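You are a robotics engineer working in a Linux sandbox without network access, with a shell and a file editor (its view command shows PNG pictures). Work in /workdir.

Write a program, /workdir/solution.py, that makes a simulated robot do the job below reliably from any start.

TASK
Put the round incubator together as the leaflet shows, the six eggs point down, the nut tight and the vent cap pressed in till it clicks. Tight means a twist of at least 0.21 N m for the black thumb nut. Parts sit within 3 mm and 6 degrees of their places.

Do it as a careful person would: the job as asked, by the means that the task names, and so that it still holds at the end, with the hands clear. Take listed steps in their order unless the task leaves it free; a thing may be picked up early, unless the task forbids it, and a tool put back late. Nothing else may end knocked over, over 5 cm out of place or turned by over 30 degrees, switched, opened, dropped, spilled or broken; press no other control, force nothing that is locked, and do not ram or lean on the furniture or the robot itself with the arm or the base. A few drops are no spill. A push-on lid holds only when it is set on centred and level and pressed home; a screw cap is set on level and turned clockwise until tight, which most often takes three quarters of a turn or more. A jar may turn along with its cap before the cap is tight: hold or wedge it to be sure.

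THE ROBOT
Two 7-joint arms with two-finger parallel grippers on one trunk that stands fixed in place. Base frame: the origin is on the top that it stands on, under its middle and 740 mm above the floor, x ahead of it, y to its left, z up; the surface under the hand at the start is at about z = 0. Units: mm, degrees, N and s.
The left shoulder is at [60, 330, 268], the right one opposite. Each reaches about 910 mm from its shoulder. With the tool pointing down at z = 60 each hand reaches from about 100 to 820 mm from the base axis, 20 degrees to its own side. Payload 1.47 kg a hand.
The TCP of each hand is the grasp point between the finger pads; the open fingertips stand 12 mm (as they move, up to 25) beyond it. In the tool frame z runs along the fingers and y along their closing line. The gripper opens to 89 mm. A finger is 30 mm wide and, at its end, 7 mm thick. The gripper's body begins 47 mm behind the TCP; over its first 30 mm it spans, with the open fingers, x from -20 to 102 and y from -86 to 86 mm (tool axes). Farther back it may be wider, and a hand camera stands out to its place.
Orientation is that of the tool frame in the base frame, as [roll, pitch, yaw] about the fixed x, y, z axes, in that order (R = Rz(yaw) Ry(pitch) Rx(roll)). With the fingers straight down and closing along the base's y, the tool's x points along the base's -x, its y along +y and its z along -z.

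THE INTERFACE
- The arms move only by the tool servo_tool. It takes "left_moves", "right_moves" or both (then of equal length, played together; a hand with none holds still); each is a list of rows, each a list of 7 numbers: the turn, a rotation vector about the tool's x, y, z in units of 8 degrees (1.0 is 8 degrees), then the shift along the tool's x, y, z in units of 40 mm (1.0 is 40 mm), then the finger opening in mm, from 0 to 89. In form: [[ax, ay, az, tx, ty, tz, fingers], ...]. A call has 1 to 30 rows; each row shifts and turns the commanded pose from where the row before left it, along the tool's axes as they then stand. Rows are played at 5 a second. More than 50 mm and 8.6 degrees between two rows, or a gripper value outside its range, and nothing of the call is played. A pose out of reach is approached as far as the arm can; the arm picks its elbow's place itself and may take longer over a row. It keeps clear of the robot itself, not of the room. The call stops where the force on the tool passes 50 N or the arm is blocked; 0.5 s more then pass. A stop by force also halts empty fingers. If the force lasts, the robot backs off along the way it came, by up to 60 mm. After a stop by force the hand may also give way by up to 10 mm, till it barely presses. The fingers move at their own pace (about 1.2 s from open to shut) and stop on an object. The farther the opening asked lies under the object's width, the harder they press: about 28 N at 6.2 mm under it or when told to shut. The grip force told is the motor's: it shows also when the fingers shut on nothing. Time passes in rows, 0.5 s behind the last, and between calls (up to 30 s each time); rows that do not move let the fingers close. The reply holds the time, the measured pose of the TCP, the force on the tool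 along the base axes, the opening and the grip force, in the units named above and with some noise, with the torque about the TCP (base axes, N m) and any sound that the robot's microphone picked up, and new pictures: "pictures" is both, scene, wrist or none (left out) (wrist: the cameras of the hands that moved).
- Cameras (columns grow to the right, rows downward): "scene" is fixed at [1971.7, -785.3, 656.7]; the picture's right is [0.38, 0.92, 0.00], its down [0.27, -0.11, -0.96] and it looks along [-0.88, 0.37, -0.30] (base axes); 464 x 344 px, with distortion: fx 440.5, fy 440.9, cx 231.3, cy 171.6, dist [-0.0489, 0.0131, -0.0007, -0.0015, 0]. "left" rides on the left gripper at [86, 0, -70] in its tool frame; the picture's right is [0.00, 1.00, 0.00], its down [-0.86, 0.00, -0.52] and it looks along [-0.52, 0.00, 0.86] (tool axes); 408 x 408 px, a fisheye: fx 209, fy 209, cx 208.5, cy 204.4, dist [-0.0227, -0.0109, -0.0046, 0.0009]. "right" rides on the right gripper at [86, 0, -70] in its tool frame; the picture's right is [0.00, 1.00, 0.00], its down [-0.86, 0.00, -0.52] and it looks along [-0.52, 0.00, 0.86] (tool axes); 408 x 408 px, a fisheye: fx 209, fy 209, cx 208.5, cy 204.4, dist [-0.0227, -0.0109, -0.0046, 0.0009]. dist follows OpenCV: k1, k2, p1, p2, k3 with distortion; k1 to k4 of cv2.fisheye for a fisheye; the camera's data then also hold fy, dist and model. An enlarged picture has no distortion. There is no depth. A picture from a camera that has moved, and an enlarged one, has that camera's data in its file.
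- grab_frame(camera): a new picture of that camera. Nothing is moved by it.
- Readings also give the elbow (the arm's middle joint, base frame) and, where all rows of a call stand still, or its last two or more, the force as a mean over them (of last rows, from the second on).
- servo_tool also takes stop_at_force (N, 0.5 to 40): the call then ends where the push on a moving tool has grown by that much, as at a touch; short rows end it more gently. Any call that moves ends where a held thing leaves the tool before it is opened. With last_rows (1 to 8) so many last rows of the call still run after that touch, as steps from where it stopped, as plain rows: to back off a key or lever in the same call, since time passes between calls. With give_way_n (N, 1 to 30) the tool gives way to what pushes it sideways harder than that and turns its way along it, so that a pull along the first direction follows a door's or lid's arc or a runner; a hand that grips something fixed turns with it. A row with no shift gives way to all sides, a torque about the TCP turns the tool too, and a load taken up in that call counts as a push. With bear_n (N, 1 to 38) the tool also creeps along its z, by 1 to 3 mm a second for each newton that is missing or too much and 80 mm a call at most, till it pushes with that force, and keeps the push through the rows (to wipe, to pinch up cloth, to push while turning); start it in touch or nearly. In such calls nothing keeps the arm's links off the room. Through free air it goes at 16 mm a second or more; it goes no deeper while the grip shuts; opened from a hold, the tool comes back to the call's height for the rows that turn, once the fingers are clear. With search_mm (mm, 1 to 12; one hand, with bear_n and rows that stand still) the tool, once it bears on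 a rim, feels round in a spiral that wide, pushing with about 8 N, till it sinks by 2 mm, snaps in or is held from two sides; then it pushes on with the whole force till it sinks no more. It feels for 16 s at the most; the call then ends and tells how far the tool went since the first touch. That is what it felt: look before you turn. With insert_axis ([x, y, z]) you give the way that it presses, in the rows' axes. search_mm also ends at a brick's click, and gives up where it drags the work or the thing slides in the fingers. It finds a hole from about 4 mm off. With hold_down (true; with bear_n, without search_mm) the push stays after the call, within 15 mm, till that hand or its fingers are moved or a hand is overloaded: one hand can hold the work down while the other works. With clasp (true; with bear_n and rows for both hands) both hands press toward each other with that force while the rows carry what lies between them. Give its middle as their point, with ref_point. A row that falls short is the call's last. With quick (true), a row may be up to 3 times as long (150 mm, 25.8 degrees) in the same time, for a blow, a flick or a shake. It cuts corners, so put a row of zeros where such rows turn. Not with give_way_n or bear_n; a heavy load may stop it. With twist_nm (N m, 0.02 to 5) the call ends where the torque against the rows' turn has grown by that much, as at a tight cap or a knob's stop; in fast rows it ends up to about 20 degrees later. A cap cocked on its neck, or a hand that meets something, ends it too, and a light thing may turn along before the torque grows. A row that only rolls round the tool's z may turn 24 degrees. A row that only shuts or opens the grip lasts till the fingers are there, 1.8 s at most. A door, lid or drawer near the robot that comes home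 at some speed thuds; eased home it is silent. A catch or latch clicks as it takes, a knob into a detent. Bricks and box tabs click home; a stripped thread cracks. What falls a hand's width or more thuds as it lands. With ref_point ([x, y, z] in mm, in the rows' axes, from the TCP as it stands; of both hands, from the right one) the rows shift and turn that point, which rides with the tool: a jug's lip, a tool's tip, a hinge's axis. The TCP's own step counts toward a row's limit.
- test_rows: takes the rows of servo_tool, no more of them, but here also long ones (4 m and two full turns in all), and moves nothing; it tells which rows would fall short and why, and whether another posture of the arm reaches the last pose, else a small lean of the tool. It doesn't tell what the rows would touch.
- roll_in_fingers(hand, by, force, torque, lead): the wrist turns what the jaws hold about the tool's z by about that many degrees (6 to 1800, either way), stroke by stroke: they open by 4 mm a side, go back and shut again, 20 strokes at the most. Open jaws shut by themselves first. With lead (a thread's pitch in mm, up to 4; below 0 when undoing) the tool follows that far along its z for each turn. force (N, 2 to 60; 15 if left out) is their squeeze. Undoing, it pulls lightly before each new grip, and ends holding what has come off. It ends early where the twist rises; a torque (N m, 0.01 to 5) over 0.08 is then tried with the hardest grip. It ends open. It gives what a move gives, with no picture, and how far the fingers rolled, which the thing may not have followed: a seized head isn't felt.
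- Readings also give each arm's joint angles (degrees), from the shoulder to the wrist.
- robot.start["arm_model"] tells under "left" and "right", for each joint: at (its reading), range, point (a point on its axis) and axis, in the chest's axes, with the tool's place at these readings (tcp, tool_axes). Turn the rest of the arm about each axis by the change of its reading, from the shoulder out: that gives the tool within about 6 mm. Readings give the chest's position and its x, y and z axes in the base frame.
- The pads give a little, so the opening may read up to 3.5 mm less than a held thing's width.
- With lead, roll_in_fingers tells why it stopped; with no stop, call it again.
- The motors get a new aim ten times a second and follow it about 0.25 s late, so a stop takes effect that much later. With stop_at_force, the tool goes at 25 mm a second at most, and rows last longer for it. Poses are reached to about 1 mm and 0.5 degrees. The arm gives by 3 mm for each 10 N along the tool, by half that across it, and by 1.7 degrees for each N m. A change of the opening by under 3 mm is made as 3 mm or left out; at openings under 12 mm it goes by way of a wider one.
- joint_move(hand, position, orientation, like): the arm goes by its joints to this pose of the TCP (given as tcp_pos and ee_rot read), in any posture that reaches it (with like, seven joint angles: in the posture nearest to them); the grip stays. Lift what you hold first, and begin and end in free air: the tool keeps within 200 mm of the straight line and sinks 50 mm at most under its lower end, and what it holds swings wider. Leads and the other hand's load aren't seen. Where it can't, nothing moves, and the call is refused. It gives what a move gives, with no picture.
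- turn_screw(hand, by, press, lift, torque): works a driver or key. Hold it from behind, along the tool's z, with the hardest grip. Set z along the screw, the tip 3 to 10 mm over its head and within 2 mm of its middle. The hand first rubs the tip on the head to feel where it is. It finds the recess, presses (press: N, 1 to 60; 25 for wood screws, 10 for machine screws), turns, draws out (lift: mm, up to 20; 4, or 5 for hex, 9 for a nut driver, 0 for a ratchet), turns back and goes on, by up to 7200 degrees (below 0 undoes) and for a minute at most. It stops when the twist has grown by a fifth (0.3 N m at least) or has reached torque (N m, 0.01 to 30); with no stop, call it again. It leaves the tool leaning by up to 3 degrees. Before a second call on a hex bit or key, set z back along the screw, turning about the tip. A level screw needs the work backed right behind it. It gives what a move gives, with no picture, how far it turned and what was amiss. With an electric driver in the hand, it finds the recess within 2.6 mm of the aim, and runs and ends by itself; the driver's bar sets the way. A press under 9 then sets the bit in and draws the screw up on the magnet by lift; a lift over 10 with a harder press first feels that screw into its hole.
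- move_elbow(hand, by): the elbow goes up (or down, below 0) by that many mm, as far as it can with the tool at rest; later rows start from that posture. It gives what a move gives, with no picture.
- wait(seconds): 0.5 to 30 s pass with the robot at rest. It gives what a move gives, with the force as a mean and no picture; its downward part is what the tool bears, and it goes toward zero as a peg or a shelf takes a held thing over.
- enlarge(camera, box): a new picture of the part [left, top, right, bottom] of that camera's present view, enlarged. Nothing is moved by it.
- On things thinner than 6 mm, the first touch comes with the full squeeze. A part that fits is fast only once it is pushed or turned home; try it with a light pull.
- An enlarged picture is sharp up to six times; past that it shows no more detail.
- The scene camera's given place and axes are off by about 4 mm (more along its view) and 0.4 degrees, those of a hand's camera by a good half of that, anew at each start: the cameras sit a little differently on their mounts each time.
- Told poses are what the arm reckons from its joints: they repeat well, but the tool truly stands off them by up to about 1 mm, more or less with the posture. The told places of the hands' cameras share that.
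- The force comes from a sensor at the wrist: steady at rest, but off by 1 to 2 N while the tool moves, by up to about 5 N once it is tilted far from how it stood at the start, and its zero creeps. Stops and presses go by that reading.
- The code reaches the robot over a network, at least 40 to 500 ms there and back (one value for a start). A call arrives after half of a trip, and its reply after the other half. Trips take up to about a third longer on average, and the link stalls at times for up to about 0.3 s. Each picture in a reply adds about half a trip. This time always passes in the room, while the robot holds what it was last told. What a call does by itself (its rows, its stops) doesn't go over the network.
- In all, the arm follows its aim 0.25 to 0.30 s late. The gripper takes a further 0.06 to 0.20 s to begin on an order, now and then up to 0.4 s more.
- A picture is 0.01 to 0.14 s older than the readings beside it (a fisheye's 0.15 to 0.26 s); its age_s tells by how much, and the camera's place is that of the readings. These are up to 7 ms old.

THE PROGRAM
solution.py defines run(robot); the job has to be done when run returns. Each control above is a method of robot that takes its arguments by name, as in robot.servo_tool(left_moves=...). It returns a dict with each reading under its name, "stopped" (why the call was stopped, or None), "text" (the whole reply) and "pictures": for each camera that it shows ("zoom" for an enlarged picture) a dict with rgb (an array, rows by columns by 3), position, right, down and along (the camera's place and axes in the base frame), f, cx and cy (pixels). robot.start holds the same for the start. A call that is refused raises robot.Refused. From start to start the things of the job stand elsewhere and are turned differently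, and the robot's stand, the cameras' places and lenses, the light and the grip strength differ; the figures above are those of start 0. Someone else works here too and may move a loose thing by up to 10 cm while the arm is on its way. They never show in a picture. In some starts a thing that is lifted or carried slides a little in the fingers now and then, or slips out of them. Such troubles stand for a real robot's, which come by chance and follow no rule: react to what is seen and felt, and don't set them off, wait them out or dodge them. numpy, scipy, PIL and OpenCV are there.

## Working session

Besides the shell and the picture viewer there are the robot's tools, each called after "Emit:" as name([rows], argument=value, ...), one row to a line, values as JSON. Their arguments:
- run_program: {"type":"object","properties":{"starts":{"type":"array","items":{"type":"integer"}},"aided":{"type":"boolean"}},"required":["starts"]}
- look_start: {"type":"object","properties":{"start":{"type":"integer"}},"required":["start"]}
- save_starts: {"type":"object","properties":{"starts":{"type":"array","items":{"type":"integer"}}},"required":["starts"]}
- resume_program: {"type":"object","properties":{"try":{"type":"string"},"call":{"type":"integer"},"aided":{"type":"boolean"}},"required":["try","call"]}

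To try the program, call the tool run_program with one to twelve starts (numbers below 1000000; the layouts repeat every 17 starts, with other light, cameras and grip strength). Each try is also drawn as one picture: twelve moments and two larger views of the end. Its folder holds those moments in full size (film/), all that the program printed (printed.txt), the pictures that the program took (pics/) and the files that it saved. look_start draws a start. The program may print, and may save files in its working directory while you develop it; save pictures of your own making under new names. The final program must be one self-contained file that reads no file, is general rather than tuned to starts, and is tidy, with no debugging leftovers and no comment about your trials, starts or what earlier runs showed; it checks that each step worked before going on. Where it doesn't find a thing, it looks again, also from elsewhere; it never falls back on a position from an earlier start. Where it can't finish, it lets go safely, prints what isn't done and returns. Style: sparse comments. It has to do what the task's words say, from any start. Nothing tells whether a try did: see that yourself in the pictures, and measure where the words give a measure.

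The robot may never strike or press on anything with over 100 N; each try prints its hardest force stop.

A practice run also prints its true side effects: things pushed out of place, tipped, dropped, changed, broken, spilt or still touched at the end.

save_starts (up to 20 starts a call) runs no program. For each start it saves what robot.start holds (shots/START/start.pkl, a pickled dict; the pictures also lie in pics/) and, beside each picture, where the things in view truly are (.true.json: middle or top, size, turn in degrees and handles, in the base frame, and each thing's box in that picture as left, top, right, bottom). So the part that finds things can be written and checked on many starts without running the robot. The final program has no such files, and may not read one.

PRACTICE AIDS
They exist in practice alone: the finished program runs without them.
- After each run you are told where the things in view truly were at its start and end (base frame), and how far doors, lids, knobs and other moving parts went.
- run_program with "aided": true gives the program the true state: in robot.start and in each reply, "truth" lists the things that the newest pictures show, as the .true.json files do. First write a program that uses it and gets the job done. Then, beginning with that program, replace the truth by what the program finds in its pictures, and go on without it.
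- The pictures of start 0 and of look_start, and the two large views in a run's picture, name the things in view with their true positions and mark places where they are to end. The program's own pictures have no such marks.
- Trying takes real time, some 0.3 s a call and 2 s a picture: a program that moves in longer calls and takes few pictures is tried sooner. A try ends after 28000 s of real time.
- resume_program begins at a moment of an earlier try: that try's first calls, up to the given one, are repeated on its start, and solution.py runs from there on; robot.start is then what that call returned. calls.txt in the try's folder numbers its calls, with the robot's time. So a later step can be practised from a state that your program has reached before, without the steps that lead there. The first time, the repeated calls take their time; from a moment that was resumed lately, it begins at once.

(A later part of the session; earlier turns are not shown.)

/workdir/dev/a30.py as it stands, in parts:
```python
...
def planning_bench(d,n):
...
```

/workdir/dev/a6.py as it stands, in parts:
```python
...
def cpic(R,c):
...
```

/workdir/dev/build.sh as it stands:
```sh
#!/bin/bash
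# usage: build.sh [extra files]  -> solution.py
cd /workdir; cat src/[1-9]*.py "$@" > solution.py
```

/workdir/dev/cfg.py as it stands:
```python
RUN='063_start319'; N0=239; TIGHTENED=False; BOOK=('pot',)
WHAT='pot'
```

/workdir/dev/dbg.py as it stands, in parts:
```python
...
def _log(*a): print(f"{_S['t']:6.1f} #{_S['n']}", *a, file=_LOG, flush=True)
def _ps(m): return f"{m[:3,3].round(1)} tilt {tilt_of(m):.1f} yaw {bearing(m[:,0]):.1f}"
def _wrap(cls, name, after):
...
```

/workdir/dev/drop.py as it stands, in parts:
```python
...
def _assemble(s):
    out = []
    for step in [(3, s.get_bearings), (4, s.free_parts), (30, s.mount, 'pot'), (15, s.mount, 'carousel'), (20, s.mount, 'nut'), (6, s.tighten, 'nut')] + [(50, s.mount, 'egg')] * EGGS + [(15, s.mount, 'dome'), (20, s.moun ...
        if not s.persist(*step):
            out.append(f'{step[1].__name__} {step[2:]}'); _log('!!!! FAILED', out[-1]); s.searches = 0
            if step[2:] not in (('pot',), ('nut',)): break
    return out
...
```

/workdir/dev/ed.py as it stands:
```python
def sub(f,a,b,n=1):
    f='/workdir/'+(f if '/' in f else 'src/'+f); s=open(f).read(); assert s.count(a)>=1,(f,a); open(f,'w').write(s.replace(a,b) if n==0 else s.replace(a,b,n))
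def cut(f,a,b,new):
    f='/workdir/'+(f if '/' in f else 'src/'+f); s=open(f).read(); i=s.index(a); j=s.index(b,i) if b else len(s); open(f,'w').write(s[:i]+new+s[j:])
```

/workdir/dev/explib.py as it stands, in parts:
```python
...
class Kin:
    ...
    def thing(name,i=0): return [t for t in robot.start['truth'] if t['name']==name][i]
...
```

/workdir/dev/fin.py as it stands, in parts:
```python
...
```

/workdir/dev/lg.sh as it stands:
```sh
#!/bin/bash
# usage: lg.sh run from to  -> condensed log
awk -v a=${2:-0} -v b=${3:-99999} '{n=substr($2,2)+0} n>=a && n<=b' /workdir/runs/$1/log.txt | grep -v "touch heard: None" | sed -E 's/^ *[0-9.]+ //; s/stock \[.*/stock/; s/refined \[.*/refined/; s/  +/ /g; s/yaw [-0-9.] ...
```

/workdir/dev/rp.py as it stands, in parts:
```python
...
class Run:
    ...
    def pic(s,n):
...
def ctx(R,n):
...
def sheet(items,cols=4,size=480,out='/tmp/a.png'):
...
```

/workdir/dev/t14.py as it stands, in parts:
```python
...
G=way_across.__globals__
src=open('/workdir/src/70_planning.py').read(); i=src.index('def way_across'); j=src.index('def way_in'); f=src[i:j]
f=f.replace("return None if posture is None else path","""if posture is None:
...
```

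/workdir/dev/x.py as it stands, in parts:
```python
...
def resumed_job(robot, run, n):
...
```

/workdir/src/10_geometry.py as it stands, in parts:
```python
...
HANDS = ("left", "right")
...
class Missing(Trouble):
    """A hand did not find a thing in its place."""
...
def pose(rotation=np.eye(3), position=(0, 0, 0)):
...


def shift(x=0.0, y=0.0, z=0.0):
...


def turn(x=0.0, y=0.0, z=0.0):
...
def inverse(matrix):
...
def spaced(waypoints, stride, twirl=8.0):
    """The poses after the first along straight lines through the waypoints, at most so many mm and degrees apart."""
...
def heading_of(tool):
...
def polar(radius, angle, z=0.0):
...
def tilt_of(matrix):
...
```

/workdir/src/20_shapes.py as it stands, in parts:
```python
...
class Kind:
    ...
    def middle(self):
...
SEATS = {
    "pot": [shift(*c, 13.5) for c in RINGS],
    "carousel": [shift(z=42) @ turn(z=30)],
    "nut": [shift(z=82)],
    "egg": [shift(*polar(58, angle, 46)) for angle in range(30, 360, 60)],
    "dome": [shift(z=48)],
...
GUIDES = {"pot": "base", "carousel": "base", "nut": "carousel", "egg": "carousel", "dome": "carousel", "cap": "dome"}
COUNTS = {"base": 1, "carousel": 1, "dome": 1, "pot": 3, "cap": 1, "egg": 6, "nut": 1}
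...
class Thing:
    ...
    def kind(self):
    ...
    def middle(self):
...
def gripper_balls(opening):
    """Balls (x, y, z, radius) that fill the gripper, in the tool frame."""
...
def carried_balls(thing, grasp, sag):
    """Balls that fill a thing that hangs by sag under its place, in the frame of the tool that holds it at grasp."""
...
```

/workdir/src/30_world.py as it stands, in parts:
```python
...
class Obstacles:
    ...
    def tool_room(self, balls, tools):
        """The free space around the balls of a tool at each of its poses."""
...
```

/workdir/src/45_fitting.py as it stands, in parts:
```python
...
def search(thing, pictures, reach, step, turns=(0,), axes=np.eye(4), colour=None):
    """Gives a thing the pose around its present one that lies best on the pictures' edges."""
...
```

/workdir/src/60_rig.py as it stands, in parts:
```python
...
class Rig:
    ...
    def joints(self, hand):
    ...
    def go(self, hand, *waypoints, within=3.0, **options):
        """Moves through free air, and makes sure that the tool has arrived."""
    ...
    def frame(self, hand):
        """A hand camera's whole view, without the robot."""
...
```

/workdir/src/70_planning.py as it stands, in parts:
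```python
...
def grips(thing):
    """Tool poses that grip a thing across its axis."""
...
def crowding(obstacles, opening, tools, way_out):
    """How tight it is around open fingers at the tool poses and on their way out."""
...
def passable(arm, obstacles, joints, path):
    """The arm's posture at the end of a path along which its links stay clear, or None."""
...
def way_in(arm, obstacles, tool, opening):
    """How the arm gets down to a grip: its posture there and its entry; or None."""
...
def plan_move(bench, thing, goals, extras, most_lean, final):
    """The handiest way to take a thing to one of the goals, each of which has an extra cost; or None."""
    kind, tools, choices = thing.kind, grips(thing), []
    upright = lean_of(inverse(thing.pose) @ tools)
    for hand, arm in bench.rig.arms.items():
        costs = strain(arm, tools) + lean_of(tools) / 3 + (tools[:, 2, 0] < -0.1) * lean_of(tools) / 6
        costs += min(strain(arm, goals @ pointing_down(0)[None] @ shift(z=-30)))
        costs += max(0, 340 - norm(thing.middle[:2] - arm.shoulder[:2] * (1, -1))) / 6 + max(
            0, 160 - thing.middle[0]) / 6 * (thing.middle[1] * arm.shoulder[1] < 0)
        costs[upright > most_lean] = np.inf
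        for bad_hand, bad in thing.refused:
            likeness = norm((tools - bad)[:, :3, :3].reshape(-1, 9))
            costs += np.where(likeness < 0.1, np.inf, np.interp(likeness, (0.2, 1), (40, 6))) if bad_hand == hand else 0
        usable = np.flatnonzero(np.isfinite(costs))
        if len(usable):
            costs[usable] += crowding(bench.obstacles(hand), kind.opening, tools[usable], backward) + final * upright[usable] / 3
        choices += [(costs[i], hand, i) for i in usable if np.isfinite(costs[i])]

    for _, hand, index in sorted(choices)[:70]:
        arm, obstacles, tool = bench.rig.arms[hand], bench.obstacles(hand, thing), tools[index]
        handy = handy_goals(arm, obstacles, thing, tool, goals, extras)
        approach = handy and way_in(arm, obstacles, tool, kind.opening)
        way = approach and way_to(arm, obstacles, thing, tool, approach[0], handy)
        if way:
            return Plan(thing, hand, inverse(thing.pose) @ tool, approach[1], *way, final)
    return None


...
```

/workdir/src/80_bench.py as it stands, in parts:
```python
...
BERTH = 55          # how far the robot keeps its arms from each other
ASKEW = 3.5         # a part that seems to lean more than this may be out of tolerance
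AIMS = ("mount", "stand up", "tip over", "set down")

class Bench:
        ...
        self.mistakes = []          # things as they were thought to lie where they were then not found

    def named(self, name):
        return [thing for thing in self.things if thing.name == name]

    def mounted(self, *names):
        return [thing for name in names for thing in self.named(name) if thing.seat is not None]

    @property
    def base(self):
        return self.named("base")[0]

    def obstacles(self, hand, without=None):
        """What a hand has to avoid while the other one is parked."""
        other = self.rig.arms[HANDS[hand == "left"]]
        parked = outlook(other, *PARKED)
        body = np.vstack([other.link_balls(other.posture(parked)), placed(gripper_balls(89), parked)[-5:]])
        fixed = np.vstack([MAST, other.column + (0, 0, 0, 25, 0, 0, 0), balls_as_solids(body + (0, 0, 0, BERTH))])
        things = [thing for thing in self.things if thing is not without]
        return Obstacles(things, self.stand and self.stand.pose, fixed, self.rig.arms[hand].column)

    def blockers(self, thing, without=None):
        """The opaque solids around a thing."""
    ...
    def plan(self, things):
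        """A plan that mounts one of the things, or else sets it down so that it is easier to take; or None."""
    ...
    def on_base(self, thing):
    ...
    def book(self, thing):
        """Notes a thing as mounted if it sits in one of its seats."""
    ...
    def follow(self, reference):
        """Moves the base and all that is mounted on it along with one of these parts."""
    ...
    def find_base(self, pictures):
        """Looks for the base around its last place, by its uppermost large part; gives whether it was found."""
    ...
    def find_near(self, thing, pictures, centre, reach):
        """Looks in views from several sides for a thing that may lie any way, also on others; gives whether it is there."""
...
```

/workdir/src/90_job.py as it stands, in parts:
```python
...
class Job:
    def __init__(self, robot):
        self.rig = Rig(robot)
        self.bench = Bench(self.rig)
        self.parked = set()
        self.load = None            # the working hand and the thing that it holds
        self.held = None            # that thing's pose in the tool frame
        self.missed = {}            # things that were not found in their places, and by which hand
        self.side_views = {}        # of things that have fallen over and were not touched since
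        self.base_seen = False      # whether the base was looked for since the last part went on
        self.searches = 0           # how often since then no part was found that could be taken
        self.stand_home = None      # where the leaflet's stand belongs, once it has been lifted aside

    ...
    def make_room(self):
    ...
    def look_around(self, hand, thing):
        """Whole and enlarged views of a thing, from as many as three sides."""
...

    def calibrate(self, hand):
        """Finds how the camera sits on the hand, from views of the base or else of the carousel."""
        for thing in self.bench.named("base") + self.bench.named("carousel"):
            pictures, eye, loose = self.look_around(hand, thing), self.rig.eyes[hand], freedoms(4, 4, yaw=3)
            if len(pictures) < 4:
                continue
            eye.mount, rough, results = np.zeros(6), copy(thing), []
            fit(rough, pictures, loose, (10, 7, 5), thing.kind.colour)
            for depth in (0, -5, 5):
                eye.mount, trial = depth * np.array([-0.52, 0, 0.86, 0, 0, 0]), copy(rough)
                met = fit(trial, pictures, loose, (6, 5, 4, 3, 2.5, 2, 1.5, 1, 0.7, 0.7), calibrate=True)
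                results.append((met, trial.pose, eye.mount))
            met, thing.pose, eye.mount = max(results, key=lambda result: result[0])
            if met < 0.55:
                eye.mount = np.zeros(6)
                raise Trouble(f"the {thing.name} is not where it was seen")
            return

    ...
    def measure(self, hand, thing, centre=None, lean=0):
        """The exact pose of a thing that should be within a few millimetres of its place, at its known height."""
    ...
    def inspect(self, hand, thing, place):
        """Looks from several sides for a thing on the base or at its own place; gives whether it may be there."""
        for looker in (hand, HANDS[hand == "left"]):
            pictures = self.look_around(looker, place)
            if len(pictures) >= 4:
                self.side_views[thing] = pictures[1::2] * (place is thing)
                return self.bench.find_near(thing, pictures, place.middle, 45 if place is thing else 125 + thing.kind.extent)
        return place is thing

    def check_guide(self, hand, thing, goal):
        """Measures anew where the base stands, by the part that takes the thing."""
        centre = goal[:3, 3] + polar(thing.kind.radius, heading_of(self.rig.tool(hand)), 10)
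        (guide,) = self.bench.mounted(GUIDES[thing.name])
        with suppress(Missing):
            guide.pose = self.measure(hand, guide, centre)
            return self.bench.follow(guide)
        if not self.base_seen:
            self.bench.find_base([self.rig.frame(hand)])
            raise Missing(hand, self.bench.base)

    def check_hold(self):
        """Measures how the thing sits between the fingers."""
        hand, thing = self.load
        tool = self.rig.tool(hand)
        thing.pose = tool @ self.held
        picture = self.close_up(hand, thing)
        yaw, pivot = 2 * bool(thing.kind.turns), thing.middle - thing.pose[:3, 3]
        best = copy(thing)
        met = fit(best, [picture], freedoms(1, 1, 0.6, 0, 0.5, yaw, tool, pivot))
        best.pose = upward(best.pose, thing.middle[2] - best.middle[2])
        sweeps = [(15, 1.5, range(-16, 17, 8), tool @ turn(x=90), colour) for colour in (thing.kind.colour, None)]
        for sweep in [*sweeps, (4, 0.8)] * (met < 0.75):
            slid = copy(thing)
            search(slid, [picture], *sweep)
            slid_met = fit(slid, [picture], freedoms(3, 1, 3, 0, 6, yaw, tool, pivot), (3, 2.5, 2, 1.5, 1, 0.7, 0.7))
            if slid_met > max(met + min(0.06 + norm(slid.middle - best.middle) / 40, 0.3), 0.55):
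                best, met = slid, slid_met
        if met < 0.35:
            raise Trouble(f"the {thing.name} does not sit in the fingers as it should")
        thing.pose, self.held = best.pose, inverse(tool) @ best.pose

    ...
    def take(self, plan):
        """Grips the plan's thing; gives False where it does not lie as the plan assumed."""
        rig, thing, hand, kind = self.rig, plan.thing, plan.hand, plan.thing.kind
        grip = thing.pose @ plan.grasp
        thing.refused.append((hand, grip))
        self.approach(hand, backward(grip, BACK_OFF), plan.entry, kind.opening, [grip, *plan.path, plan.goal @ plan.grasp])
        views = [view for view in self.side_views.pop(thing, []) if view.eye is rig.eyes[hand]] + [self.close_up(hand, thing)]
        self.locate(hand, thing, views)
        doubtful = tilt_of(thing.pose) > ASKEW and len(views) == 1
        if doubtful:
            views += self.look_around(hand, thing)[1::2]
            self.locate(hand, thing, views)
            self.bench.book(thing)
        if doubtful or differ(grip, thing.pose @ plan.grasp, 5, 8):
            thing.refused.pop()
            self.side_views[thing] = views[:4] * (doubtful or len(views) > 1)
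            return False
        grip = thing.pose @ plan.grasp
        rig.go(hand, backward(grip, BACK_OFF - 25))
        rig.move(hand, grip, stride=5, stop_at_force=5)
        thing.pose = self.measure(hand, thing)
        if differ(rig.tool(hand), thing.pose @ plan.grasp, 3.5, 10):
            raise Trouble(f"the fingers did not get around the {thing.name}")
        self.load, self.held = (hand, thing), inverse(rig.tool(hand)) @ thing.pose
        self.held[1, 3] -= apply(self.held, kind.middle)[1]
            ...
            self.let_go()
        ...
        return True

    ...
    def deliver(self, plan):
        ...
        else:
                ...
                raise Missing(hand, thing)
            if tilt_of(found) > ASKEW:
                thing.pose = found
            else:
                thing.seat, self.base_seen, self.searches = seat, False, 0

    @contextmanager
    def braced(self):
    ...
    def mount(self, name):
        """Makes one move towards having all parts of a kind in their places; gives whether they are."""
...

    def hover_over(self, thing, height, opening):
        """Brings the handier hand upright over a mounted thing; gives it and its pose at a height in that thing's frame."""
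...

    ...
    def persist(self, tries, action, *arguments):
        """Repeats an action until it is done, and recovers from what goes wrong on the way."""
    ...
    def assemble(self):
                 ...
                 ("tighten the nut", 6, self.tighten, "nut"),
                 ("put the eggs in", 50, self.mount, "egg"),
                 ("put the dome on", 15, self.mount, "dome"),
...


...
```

```bash
cd /workdir; ls runs | awk -F_ '{print $1}' | uniq -c | tail -32 | tr '\n' ' '; python dev/fin.py runs/04[0-9]_* runs/05[0-9]_* runs/06[0-2]_* 2>/dev/null | grep "vent cap': \[(14" | python -c "
import sys,re
for l in sys.stdin:
    print(l.split()[0], re.search(r\"'hatching egg': \[[^\]]*\]\",l).group(0)[16:], re.search(r\"'water pot': \[[^\]]*\]\",l).group(0)[13:] if 'water pot' in l else '', re.search(r\"'clear dome': \[[^\]]*\]\",l).group(0)[13:])"
```

```text
      1 034       1 035       1 036       1 037       1 038       1 039       1 040       7 041       1 042       1 043       1 044       1 045       1 046       2 047       4 048      12 049       1 050       1 051       1 052       1 053       5 054       1 055       1 056       1 057       1 058       1 059       5 060       1 061       6 062       4 063       1 064       6 065 runs/041_start14 [(73, 0), (73, 0), (73, 0), (73, 0), (73, 0), (73, 0)] [(27, 0), (27, 0), (27, 0)]  [(96, 0)]
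runs/041_start16 [(73, 1), (73, 0), (73, 0), (73, 1), (73, 0), (73, 1)] [(27, 0), (27, 0), (27, 0)]  [(96, 0)]
runs/041_start3 [(73, 0), (73, 0), (73, 0), (73, 0), (73, 0), (73, 0)] [(27, 0), (27, 0), (27, 0)]  [(96, 0)]
runs/041_start5 [(73, 0), (73, 0), (73, 0), (73, 0), (73, 0), (73, 0)] [(27, 0), (27, 0), (27, 0)]  [(96, 0)]
runs/041_start8 [(73, 0), (73, 0), (73, 0), (73, 0), (73, 0), (73, 0)] [(27, 0), (27, 0), (27, 0)]  [(96, 0)]
runs/047_start6 [(73, 0), (73, 0), (73, 0), (73, 0), (73, 0), (73, 0)] [(27, 0), (27, 0), (27, 0)]  [(96, 0)]
runs/048_start1 [(73, 0), (73, 0), (73, 0), (73, 0), (73, 0), (73, 0)] [(27, 0), (27, 0), (27, 0)]  [(96, 0)]
runs/048_start15 [(73, 0), (73, 0), (73, 0), (73, 0), (73, 0), (73, 0)] [(27, 0), (27, 0), (27, 0)]  [(96, 0)]
runs/048_start6 [(73, 0), (73, 0), (73, 0), (73, 0), (73, 0), (73, 0)] [(27, 0), (27, 0), (27, 0)]  [(96, 0)]
runs/049_start12 [(73, 0), (73, 0), (73, 0), (73, 0), (73, 0), (73, 0)] [(27, 0), (27, 0), (27, 0)]  [(96, 0)]
runs/049_start175 [(73, 0), (73, 0), (73, 0), (73, 0), (73, 0), (73, 0)] [(27, 0), (27, 0), (27, 0)]  [(96, 0)]
runs/049_start176 [(73, 0), (73, 0), (73, 0), (73, 0), (73, 0), (73, 0)] [(27, 0), (27, 0), (27, 0)]  [(96, 0)]
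runs/054_start171 [(73, 0), (73, 0), (73, 0), (73, 0), (73, 0), (73, 0)] [(27, 0), (27, 0), (27, 0)]  [(96, 0)]
runs/054_start172 [(73, 0), (73, 0), (73, 0), (73, 1), (73, 0), (73, 0)] [(27, 0), (27, 0), (27, 0)]  [(96, 0)]
runs/054_start173 [(73, 0), (73, 1), (73, 0), (73, 0), (73, 0), (73, 1)] [(27, 0), (27, 0), (27, 0)]  [(96, 0)]
runs/054_start174 [(73, 0), (73, 0), (73, 0), (73, 0), (73, 0), (73, 0)] [(27, 0), (27, 0), (27, 0)]  [(96, 0)]
runs/056_start170 [(73, 0), (73, 0), (73, 0), (73, 0), (73, 0), (73, 0)] [(27, 0), (27, 0), (27, 0)]  [(96, 0)]
runs/057_start171 [(73, 0), (73, 0), (73, 0), (73, 0), (73, 0), (73, 0)] [(27, 0), (27, 0), (27, 0)]  [(96, 0)]
runs/060_start194 [(73, 0), (73, 0), (73, 0), (73, 0), (73, 0), (73, 0)] [(27, 0), (27, 0), (27, 0)]  [(96, 0)]
runs/060_start196 [(73, 0), (73, 0), (73, 0), (73, 0), (73, 0), (73, 0)] [(27, 0), (27, 0), (27, 0)]  [(96, 0)]
runs/060_start198 [(73, 0), (73, 0), (73, 0), (73, 0), (73, 0), (73, 0)] [(27, 0), (27, 0), (27, 0)]  [(96, 0)]
runs/060_start199 [(73, 0), (73, 0), (73, 1), (73, 0), (73, 1), (73, 0)] [(27, 0), (27, 0), (27, 0)]  [(96, 0)]
runs/062_start201 [(73, 0), (73, 0), (73, 0), (73, 0), (73, 0), (73, 0)] [(27, 0), (27, 0), (27, 0)]  [(96, 0)]
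runs/062_start203 [(73, 0), (73, 0), (73, 0), (73, 0), (73, 0), (73, 0)] [(27, 0), (27, 0), (27, 0)]  [(96, 0)]
runs/062_start204 [(73, 0), (73, 0), (73, 0), (73, 0), (73, 0), (73, 0)] [(27, 0), (27, 0), (27, 0)]  [(96, 0)]
runs/062_start215 [(73, 0), (73, 0), (73, 0), (73, 1), (73, 0), (73, 0)] [(27, 0), (27, 0), (27, 0)]  [(96, 0)]
```

```bash
cd /workdir; for d in runs/0[3-6]*; do n=$(grep -c "truth round incubator base" $d/log.txt 2>/dev/null); [ "${n:-0}" -gt 0 ] && { echo "== $d"; grep "truth round incubator base" $d/log.txt | head -3 | cut -c1-110; }; done | head -70; grep -l "FAILED base" runs/0[4-6]*/log.txt | wc -l; ls -d runs/0[4-6]* | wc -l
```

```text
== runs/031_start12
 956.4 #426       truth round incubator base [477.0, 57.0, 46.0] tilt 0 yaw 167.0
1139.1 #441       truth round incubator base [477.0, 60.0, 46.0] tilt 0 yaw 161.0
1218.8 #446       truth round incubator base [476.0, 63.0, 46.0] tilt 0 yaw 152.0
== runs/031_start16
 631.1 #323       truth round incubator base [313.0, -230.0, 46.0] tilt 0 yaw -106.0
== runs/041_start14
 299.2 #163       truth round incubator base [430.0, -71.0, 46.0] tilt 0 yaw 6.0
== runs/041_start15
 289.9 #165       truth round incubator base [415.0, 241.0, 46.0] tilt 0 yaw 10.0
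 291.2 #166       truth round incubator base [411.0, 242.0, 46.0] tilt 0 yaw 9.0
== runs/041_start16
 206.9 #154       truth round incubator base [332.0, -191.0, 46.0] tilt 0 yaw -45.0
12
68
```

```bash
cd /workdir/dev; cat > a33.py <<'EOF'
from a6 import *
items=[]
for d,n in (('065_start222',194),('065_start223',175),('065_start224',169)):
    R=Run(d); c=ctx(R,n); c['n']=n; p,t=cpic(R,c); items.append((p,[t],f'{d} zoom'))
for d,n in (('065_start222',195),('065_start223',176),('065_start224',170)):
    R=Run(d); items.append((R.pic(n),[],f'{d}'))
sheet(items,3,450)
EOF
python a33.py
```

```text
(no output)
```

View /tmp/a.png

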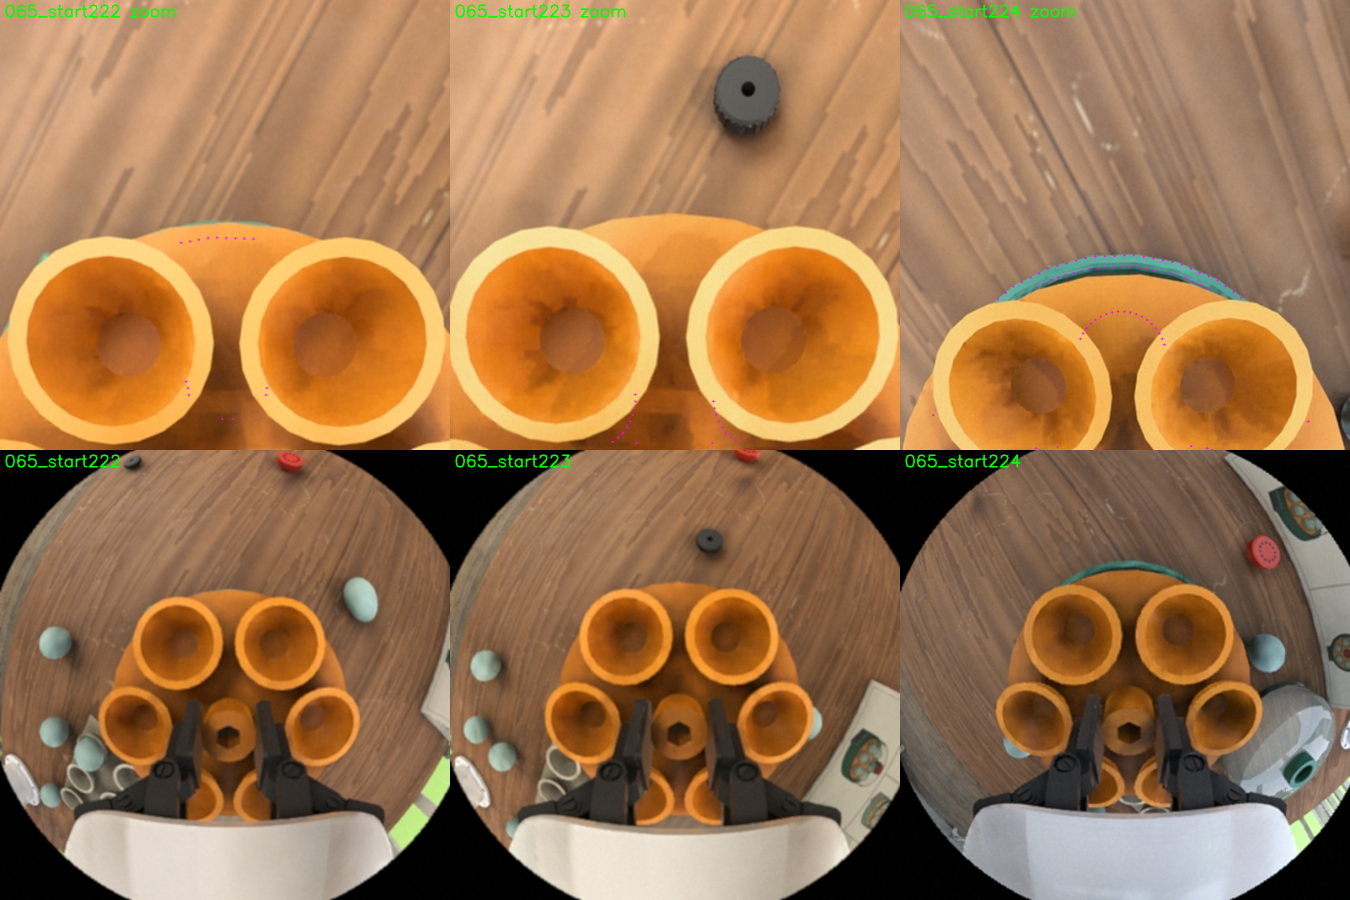

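```bash
cd /workdir; dev/lg.sh 041_start14 140 175 | cut -c1-140; echo; dev/lg.sh 041_start15 150 172| cut -c1-140; echo;  dev/lg.sh 041_start16 140 160| cut -c1-140; grep -h "find_base" runs/0[4-6]*/log.txt | cut -c1-100 | head -50
```

```text
#141 measure carousel [0.93 0.93] [655.3 -1.3 0. ] tilt 0.0 moved [ 0.17 -0. 0. ]
#142 take True 29.6 19.8
#143 truth egg carousel [433.0, -63.0, 117.0] tilt 0 
#144 hold [0.93] [ 0.45 -0.76 0.09 -0. 0. -0.04] width 29.6
#145 measure base [0.42 0.58] [429.5 -63.8 -0. ] tilt 0.0 moved [-3.07 -0.64 -0. ]
#146 truth egg carousel [430.0, -64.0, 117.0] tilt 0 
#147 truth egg carousel [430.0, -64.0, 91.0] tilt 0 
#151 truth egg carousel [431.0, -64.0, 84.0] tilt 2 
#155 truth egg carousel [430.0, -65.0, 87.0] tilt 2 
#158 truth egg carousel [432.0, -63.0, 80.0] tilt 3 
#160 truth egg carousel [432.0, -63.0, 65.0] tilt 2 
#161 truth egg carousel [432.0, -63.0, 70.0] tilt 3 
#163 truth round incubator base [430.0, -71.0, 46.0] tilt 0 
#163 truth water pot [383.0, -42.0, 27.0] tilt 0 
#163 truth water pot [472.0, -33.0, 27.0] tilt 0 
#163 truth egg carousel [429.0, -63.0, 72.0] tilt 3 
#164 truth water pot [435.0, -115.0, 27.0] tilt 0 
#165 truth water pot [469.0, -33.0, 27.0] tilt 0 
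#166 truth water pot [381.0, -44.0, 27.0] tilt 0 
#166 truth egg carousel [427.0, -65.0, 73.0] tilt 3 
#168 truth egg carousel [427.0, -65.0, 79.0] tilt 2 
#169 lower [-2.98 -0.18 22.08] [-1.3 0.4 -0.9]
#170 truth egg carousel [434.0, -63.0, 117.0] tilt 2 
#171 hold [0.89] [ 0.77 -0.29 0.16 -0. 1.97 -0.11] width 29.6
#172 measure FAILED base [0.22 0. ]
#173 find_base False [429.5 -63.8 0. ] tilt 0.0 
#173 !! mount the base is not where it was expected
#173 ONWARD [580. 140. 0.] tilt 0.0 relay
#174 truth egg carousel [580.0, 139.0, 65.0] tilt 0 
#175 hold [0.9] [-0.36 0.23 -0.06 -0. 0.01 -0. ] width 29.6

#152 truth water pot [510.0, 238.0, 27.0] tilt 0 
#152 lower [ 0.46 -0.18 0.6 ] [0.1 0. 0.3]
#155 measure pot [0.98 0.98] [510.4 237. 13.5] tilt 0.2 moved [-0.18 -0.02 0. ]
#155 PLAN carousel left [677.1 25.7 0. ] tilt 0.0 lean 12 heading -28 -> [465.5 210.5 42. ] tilt 0.0 final
#160 examine carousel 0.93 [676.2 24.5 0. ] tilt 0.0 moved [-0.86 -1.22 0. ]
#163 measure carousel [0.94 0.94] [676.3 24.3 0. ] tilt 0.0 moved [ 0.08 -0.16 0. ]
#164 take True 29.7 27.1
#165 truth round incubator base [415.0, 241.0, 46.0] tilt 0 
#165 truth water pot [424.0, 197.0, 27.0] tilt 0 
#165 truth water pot [366.0, 266.0, 27.0] tilt 0 
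#165 truth water pot [455.0, 281.0, 27.0] tilt 0 
#165 truth egg carousel [489.0, 201.0, 127.0] tilt 89 
#165 truth hatching egg [281.0, 289.0, 21.0] tilt 73 
#166 truth round incubator base [411.0, 242.0, 46.0] tilt 0 
#166 truth water pot [419.0, 198.0, 27.0] tilt 0 
#166 truth water pot [362.0, 268.0, 27.0] tilt 0 
#166 truth water pot [451.0, 282.0, 27.0] tilt 0 
#166 truth egg carousel [486.0, 200.0, 127.0] tilt 88 
#166 truth hatching egg [280.0, 289.0, 21.0] tilt 80 
#167 truth hatching egg [278.0, 290.0, 21.0] tilt 84 
#168 hold [0.07 0.13] [0. 0. 0. 0. 0. 0.] width 29.7
#168 !! mount the carousel does not sit in the fingers as it should
#168 ONWARD [580. -40. 0.] tilt 0.0 relay
#169 servo_tool {} stopped: stopped in row 19 (left hand): the force on the tool passed its limit at 50 N (the readings are from after the s
#169 truth egg carousel [596.0, 3.0, 17.0] tilt 0 

#144 lower [ 3. 1.07 11.07] [-0.5 -0.2 0.9]
#146 hold [0.95] [ 0.18 0.49 -0.08 0. -0.11 0. ] width 41.7
#147 measure base [0.64 0.64] [ 338.3 -186.3 -0. ] tilt 0.0 moved [ 0.21 -0.6 -0. ]
#154 truth round incubator base [332.0, -191.0, 46.0] tilt 0 
#154 lower [ 1.86 0.66 11.38] [-0.5 -2. 0.2]
#154 !! mount the pot did not go in
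#154 ONWARD [ 200. -100. 0.] tilt 0.0 relay
#155 truth water pot [198.0, -99.0, 40.0] tilt 0 
#156 hold [0.82] [-0.02 -0.62 0.01 -0. -0.08 -0. ] width 41.7
#158 truth water pot [199.0, -100.0, 17.0] tilt 0 
 519.2 #256   find_base True [478.8  41.6   0. ] tilt 0.0 yaw 89.2
 313.5 #173   find_base False [429.5 -63.8   0. ] tilt 0.0 yaw -84.8
 346.0 #188   find_base True [427.7 -60.6   0. ] tilt 0.0 yaw -84.0
 665.2 #273   find_base True [426.1 -62.1   0. ] tilt 0.0 yaw -83.2
 336.1 #188   find_base False [465.5 210.5   0. ] tilt 0.0 yaw -89.0
 373.0 #205   find_base True [410.  252.3   0. ] tilt 0.0 yaw -82.4
 695.4 #291   find_base True [409.6 248.9   0. ] tilt 0.0 yaw -80.6
 295.9 #219   find_base True [ 334.  -183.6    0. ] tilt 0.0 yaw -14.5
 318.7 #234   find_base True [ 336.4 -182.4    0. ] tilt 0.0 yaw -136.5
 628.0 #343   find_base True [ 337.3 -188.9    0. ] tilt 0.0 yaw -134.8
 528.3 #229   find_base True [431.2  47.1   0. ] tilt 0.0 yaw 89.7
 546.6 #222   find_base True [478.1  45.1   0. ] tilt 0.0 yaw 89.7
 676.7 #229   find_base True [400.7  22.9   0. ] tilt 0.0 yaw -5.4
 561.8 #257   find_base True [436.1  76.8   0. ] tilt 0.0 yaw 97.4
 654.4 #287   find_base True [473.7  39.3   0. ] tilt 0.0 yaw 90.0
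 496.7 #238   find_base True [479.   42.4   0. ] tilt 0.0 yaw 89.1
 571.4 #233   find_base True [467.1 211.5   0. ] tilt 0.0 yaw -88.9
 575.0 #267   find_base True [436.6  77.6   0. ] tilt 0.0 yaw 97.4
 606.2 #251   find_base True [479.3  42.3   0. ] tilt 0.0 yaw 89.8
 599.0 #263   find_base True [420.7 -44.3   0. ] tilt 0.0 yaw -89.9
 632.1 #275   find_base True [471.9  40.6   0. ] tilt 0.0 yaw 89.2
 647.1 #283   find_base True [471.6  42.4   0. ] tilt 0.0 yaw 89.3
 659.3 #291   find_base True [471.7  42.6   0. ] tilt 0.0 yaw 89.2
 671.4 #299   find_base True [471.5  42.5   0. ] tilt 0.0 yaw 89.3
 684.0 #307   find_base True [471.8  42.5   0. ] tilt 0.0 yaw 89.2
 696.2 #315   find_base True [471.6  42.4   0. ] tilt 0.0 yaw 89.2
 647.2 #213   find_base True [479.2  43.9   0. ] tilt 0.0 yaw 90.3
 851.2 #371   find_base True [436.9  78.6   0. ] tilt 0.0 yaw 97.3
 537.8 #258   find_base True [421.1 -46.2   0. ] tilt 0.0 yaw -89.2
 340.4 #209   find_base False [471.6  41.    0. ] tilt 0.0 yaw 89.8
 374.6 #226   find_base True [476.1  42.4   0. ] tilt 0.0 yaw 87.4
 689.0 #326   find_base True [470.8  39.4   0. ] tilt 0.0 yaw 89.2
 748.4 #358   find_base True [472.6  40.9   0. ] tilt 0.0 yaw 89.2
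 259.5 #150   find_base False [481.   45.4   0. ] tilt 0.0 yaw 89.9
 293.6 #166   find_base True [480.6  44.1   0. ] tilt 0.0 yaw 94.7
 600.1 #256   find_base True [480.7  45.2   0. ] tilt 0.0 yaw 89.5
 537.5 #213   find_base True [431.3  44.7   0. ] tilt 0.0 yaw 89.6
 514.7 #236   find_base True [431.6  44.4   0. ] tilt 0.0 yaw 90.2
 495.9 #211   find_base True [380.9  45.6   0. ] tilt 0.0 yaw 89.8
 675.8 #264   find_base True [ 427.  -171.5    0. ] tilt 0.0 yaw -177.5
 272.7 #167   find_base False [487.9 101.4   0. ] tilt 0.0 yaw 177.8
 304.3 #182   find_base False [487.9 101.4   0. ] tilt 0.0 yaw 177.8
 344.1 #219   find_base True [489.5 101.    0. ] tilt 0.0 yaw 177.0
 652.7 #312   find_base True [489.5  99.9   0. ] tilt 0.0 yaw 177.6
 581.2 #249   find_base True [482.4  44.9   0. ] tilt 0.0 yaw 90.0
 289.4 #152   find_base False [494.5  49.2   0. ] tilt 0.0 yaw 90.5
 323.0 #167   find_base True [493.2  49.5   0. ] tilt 0.0 yaw 84.0
 695.6 #284   find_base True [495.6  48.5   0. ] tilt 0.0 yaw 90.1
 525.1 #225   find_base True [433.7 -62.    0. ] tilt 0.0 yaw -85.3
 624.2 #306   find_base True [ 337.7 -188.     0. ] tilt 0.0 yaw -134.8
```

```bash
cd /workdir; python - <<'EOF'
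import sys; sys.path.insert(0,'dev')
from ed import *
cut('90_job.py','    def check_guide(','    def check_hold(','''    def draw_back(self):
        """Shifts the held thing out of the camera's view of what is under it; gives whether there is room for that."""
        (hand, thing), rig = self.load, self.rig
        obstacles, tool = self.bench.obstacles(hand, thing), rig.tool(hand)
        path = spaced([tool, shift(*polar(-40, heading_of(tool))) @ tool], 15)
        balls = np.vstack([gripper_balls(thing.kind.width), carried_balls(thing, inverse(self.held), 0)])
        if obstacles.tool_room(balls, path).min() < 8 or passable(rig.arms[hand], obstacles, rig.joints(hand), path) is None:
            return False
        rig.go(hand, path[-1])
        thing.pose = rig.tool(hand) @ self.held
        return True

    def check_guide(self, hand, thing, goal):
        """Measures anew where the base stands, by the part that takes the thing."""
        centre = goal[:3, 3] + polar(thing.kind.radius, heading_of(self.rig.tool(hand)), 10)
        (guide,) = self.bench.mounted(GUIDES[thing.name])
        for again in (False, True):
            if not again or thing.name == "carousel" and self.draw_back():
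                with suppress(Missing):
                    guide.pose = self.measure(hand, guide, centre)
                    return self.bench.follow(guide)
        if not self.base_seen:
            self.bench.find_base([self.rig.frame(hand)])
            raise Missing(hand, self.bench.base)

''')
sub('90_job.py','''    def hover_over(self''','''    def mount_eggs(self):
        """Once all eggs are in, looks at them from several sides, as one view does not show every lean."""
        bench = self.bench
        if self.mount("egg") and self.unchecked:
            pictures = self.views_of(min(HANDS, key=lambda hand: hand in self.parked), bench.mounted("carousel")[0])[1::2]
            for egg in self.unchecked & set(bench.mounted("egg")):
                seen = copy(egg)
                for picture in pictures:
                    picture.blockers = bench.blockers(egg)
                if pictures and match_propped(seen, pictures) > 0.5 and tilt_of(seen.pose) > ASKEW:
                    egg.pose, egg.seat = seen.pose, None
            self.unchecked.clear()
        return len(bench.mounted("egg")) == COUNTS["egg"]

    def hover_over(self''')
sub('90_job.py','''("put the eggs in", 50, self.mount, "egg")''','''("put the eggs in", 50, self.mount_eggs)''')
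sub('90_job.py','''                thing.seat, self.base_seen, self.searches = seat, False, 0
''','''                thing.seat, self.base_seen, self.searches = seat, False, 0
                self.unchecked.add(thing)
''')
sub('90_job.py','''        self.base_seen = False ''','''        self.unchecked = set()      # parts that were seen in their seats from one side only
        self.base_seen = False ''')
cut('90_job.py','''        for looker in (hand, HANDS[hand == "left"]):''','''    def draw_back''','''        if not (pictures := self.views_of(hand, place)):
            return place is thing
        self.side_views[thing] = pictures[1::2] * (place is thing)
        return self.bench.find_near(thing, pictures, place.middle, 45 if place is thing else 125 + thing.kind.extent)

''')
sub('90_job.py','''    def calibrate(self, hand):''','''    def views_of(self, hand, thing):
        """Views of a thing from two sides at least, by this hand or else by the other; or none."""
        for looker in (hand, HANDS[hand == "left"]):
            if len(pictures := self.look_around(looker, thing)) >= 4:
                return pictures
        return []

    def calibrate(self, hand):''')
EOF
cat >> dev/dbg.py <<'EOF'
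_wrap(Job, 'draw_back', lambda s, r: _log('  draw_back', r))
_mp = match_propped
def match_propped(t, P):
    m = _mp(t, P); _log('  propped', len(P), t.name, round(m, 2), _ps(t.pose)); return m
EOF
sed -i "s/\[(50, s.mount, 'egg')\]/[(50, s.mount_eggs)]/" dev/drop.py
cat > dev/e25.py <<'EOF'

def run(robot):
    job=resumed_job(robot,RUN,N0); b=job.bench
    for t in b.named('egg'):
        if t.seat is None: b.book(t)
    job.unchecked=set(b.mounted('egg')); job.parked={'left'} if job.rig.tool('left')[2,3]>300 else {'right'}
    la=Job.look_around
    print(job.persist(8,job.mount_eggs)); job.make_room()
EOF
echo "RUN='065_start227'; N0=539" > dev/cfg.py; dev/build.sh dev/x.py dev/cfg.py dev/e25.py dev/dbg.py; python -c "import solution"; rm -f log.txt; sed -n 539p runs/065_start227/calls.txt
```

```text
539 1046.7 s enlarge
```

Emit:
resume_program(try="065_start227", call=539, aided=true)

```text
start 227: the program ran to its end; ended at 1210 s after 117 calls; force stops 0; side effects: none; picture: runs/066_start227/film.png
truly, at the start (base frame, mm): round incubator base middle [435.0, 84.0, 46.0], turned -172.0 degrees; water pot middle [595.0, 241.0, 13.0], turned 170.0 degrees; water pot middle [502.0, -128.0, 13.0], turned 63.0 degrees; water pot middle [898.0, 190.0, 13.0], turned -161.0 degrees; egg carousel middle [654.0, -11.0, 17.0], turned 179.0 degrees; hatching egg middle [412.0, -94.0, 27.0], turned 115.0 degrees; hatching egg middle [171.0, 58.0, 31.0], turned 179.0 degrees; hatching egg middle [350.0, 323.0, 27.0], turned -56.0 degrees; hatching egg middle [238.0, 122.0, 31.0], turned 179.0 degrees; hatching egg middle [177.0, 303.0, 27.0], turned -39.0 degrees; hatching egg middle [256.0, 319.0, 27.0], turned -48.0 degrees;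 clear dome middle [210.0, -90.0, 48.0], turned -180.0 degrees; black thumb nut middle [781.0, 136.0, 9.0], turned -108.0 degrees; vent cap middle [669.0, 275.0, 13.0], turned 100.0 degrees; hatching egg holder middle [172.0, 91.0, 13.0], turned 179.0 degrees; leaflet middle [857.0, 8.0, 149.0], turned 46.0 degrees
truly, at the end (base frame, mm): round incubator base middle [434.0, 84.0, 46.0], turned -173.0 degrees; egg carousel middle [436.0, 76.0, 59.0], turned -173.0 degrees; hatching egg middle [401.0, 122.0, 73.0], turned 96.0 degrees; hatching egg middle [413.0, 23.0, 73.0], turned -173.0 degrees; hatching egg middle [459.0, 129.0, 73.0], turned -34.0 degrees; hatching egg middle [378.0, 69.0, 73.0], turned -173.0 degrees; hatching egg middle [471.0, 30.0, 73.0], turned -11.0 degrees; hatching egg middle [494.0, 84.0, 73.0], turned -71.0 degrees; clear dome middle [210.0, -90.0, 48.0], turned -180.0 degrees; black thumb nut middle [435.0, 76.0, 85.0], turned -148.0 degrees; vent cap middle [669.0, 275.0, 13.0], turned 100.0 degrees
True
```

```bash
cd /workdir; dev/lg.sh 066_start227 | cut -c1-160; python dev/fin.py runs/066_*
```

```text
#0 book egg True
#0 !! no plan []
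#12 propped 3 egg 0.9 [473.3 30.3 46.4] tilt 4.9 
#12 propped 3 egg 0.88 [378.4 69.7 45.8] tilt 1.0 
#12 propped 3 egg 0.85 [401.4 122.2 45.9] tilt 0.8 
#12 propped 3 egg 0.89 [495. 84.3 45.8] tilt 1.0 
#12 propped 3 egg 0.9 [459.8 130.1 45.9] tilt 0.8 
#12 propped 3 egg 0.82 [414.8 24.4 46. ] tilt 1.6 
#12 !! no plan [('egg', array([471.03, 30.75, 73.81]))]
#46 truth leaflet [859.0, -196.0, 133.0] tilt 0 
#51 stock
#65 any_way egg 0.89 from [471.11 29.36 75.48] middle [469.76 30.09 73.49] [472.1 29.8 46.1] tilt 4.9 
#65 any_way egg 0.88 from [471.21 30.22 73.48] middle [469.78 30.08 73.48] [472.3 29.7 46.1] tilt 5.2 
#65 book egg False
#65 find_near egg 146 True [472.1 29.8 46.1] tilt 4.9 propped
#65 PLAN egg left [472.1 29.8 46.1] tilt 4.9 lean 8 heading 15 -> [471.2 30.2 46. ] tilt 0.0 final
#68 propped 1 egg 0.92 [471.8 29.6 46.3] tilt 4.8 
#68 examine 1 egg 0.92 [471.8 29.6 46.3] tilt 4.8 moved [-0.29 -0.18 0.16]
#82 propped 4 egg 0.93 [472.1 30.1 46.1] tilt 5.1 
#82 examine 4 egg 0.93 [472.1 30.1 46.1] tilt 5.1 moved [ 0.29 0.51 -0.17]
#82 book egg False
#82 take False 88.8 0.1
#82 PLAN egg left [472.1 30.1 46.1] tilt 5.1 lean 7 heading 15 -> [471.2 30.2 46. ] tilt 0.0 final
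#85 propped 5 egg 0.93 [472.1 30.1 46.1] tilt 5.1 
#85 examine 5 egg 0.93 [472.1 30.1 46.1] tilt 5.1 moved [-0.04 -0.05 -0.04]
#88 measure egg [0.9 0.9] [471.9 30.1 46.1] tilt 5.1 moved [-0.22 0.08 0. ]
#89 take True 41.6 16.1
#90 truth hatching egg [473.0, 31.0, 105.0] tilt 1 
#91 hold [0.81] [-0.35 -0.12 0.08 -0. -0.21 -0. ] width 41.6
#92 measure carousel [0.7 0.7] [434.7 76. 42. ] tilt 0.0 moved [-1.51 -0.52 0. ]
#94 truth hatching egg [471.0, 30.0, 90.0] tilt 1 
#98 truth hatching egg [471.0, 30.0, 74.0] tilt 1 
#98 lower [-0.17 0.42 -0.21] [ 0.9 0.6 -0.2]
#101 measure egg [0.91 0.92] [469.9 30.6 46. ] tilt 1.0 moved [0.27 0.42 0. ]
#115 propped 3 egg 0.89 [470.5 30.6 46. ] tilt 0.9 
#117 END real 148
runs/066_start227 {'water pot': [(27, 0), (27, 0), (27, 0)], 'egg carousel': [(59, 0)], 'hatching egg': [(73, 0), (73, 0), (73, 0), (73, 0), (73, 0), (73, 0)], 'clear dome': [(48, 0)], 'black thumb nut': [(85, 0)], 'vent cap': [(13, 0)], 'leaflet': [(133, 0)]} leaflet [([859.0, -196.0, 133.0], 46.0)]
```

```bash
cd /workdir; python - <<'EOF'
import sys; sys.path.insert(0,'dev')
from ed import *
sub('20_shapes.py','''    @property
    def propped(self):''','''    @property
    def opening(self):
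        """How far the fingers open to take it; there is less room inside the base."""
        return self.kind.release if self.propped and self.middle[2] > 40 else self.kind.opening

    @property
    def propped(self):''')
sub('70_planning.py','''            costs[usable] += crowding(bench.obstacles(hand), kind.opening, tools[usable], backward) + final * upright[usable] / 3''','''            costs[usable] += crowding(bench.obstacles(hand), thing.opening, tools[usable], backward)
            costs[usable] += final * upright[usable] / 3''')
sub('70_planning.py','way_in(arm, obstacles, tool, kind.opening)','way_in(arm, obstacles, tool, thing.opening)')
sub('70_planning.py','kind, tools, choices = thing.kind, grips(thing), []','tools, choices = grips(thing), []')
sub('90_job.py','plan.entry, kind.opening, [grip','plan.entry, thing.opening, [grip')
sub('80_bench.py','''ASKEW = 3.5         # a part that seems to lean more than this may be out of tolerance
''','''DOUBTFUL = 3.5      # a part that seems to lean more than this in one view is looked at from other sides
ASKEW = 4.5         # a part that still leans more than this may be out of tolerance
''')
sub('90_job.py','tilt_of(thing.pose) > ASKEW and len(views)','tilt_of(thing.pose) > DOUBTFUL and len(views)')
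sub('90_job.py','if tilt_of(found) > ASKEW:','if tilt_of(found) > DOUBTFUL:')
EOF
grep -n "kind\." src/70_planning.py | sed -n 1,40p | grep -n "opening"; cd dev; cat > a34.py <<'EOF'
from a30 import *
rng=np.random.default_rng(0)
for d,n in (('065_start227',539),('065_start223',440),('062_start201',430)):
    b=planning_bench(d,n)
    eggs=b.named('egg'); seats=SEATS['egg']
    for e,s in zip(eggs,seats): e.seat=s; e.pose=b.base.pose@s
    for x in b.named('dome')+b.named('cap'):
        if b.on_base(x): b.things.remove(x)
    for wide in (1,0):
        if wide: old=Thing.opening; Thing.opening=property(lambda s:s.kind.opening)
        out=[]
        for e,s in zip(eggs,seats):
            for k in range(3):
                e.seat=None; e.pose=b.base.pose@s@shift(z=27)@turn(*polar(rng.uniform(4.5,12),rng.uniform(0,360)))@shift(z=-26.6)
                p=b.plan([e]); out.append('-' if not p else 'F' if p.final else 'r')
            e.seat=s; e.pose=b.base.pose@s
        if wide: Thing.opening=old
        print(d,wide,''.join(out),flush=True)
EOF
time python a34.py
```

```text
065_start227 1 FF-F----F-FF-F-F-F
065_start227 0 FFFFFFFFFFFFFFFFFF
065_start223 1 -FFFFFFFFFFFFFFFFF
065_start223 0 FFFFFFFFFFFFFFFFFF
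062_start201 1 ---FFF--FF-F-FFFF-
062_start201 0 FFFFFFFFFFFFFFFFFF
real	0m46.982s
user	0m45.097s
sys	0m1.216s
```

```bash
cd /workdir; cp -r src src_bak8; dev/build.sh dev/dbg.py; python -c "import solution"; rm -f log.txt
```

```text
(no output)
```

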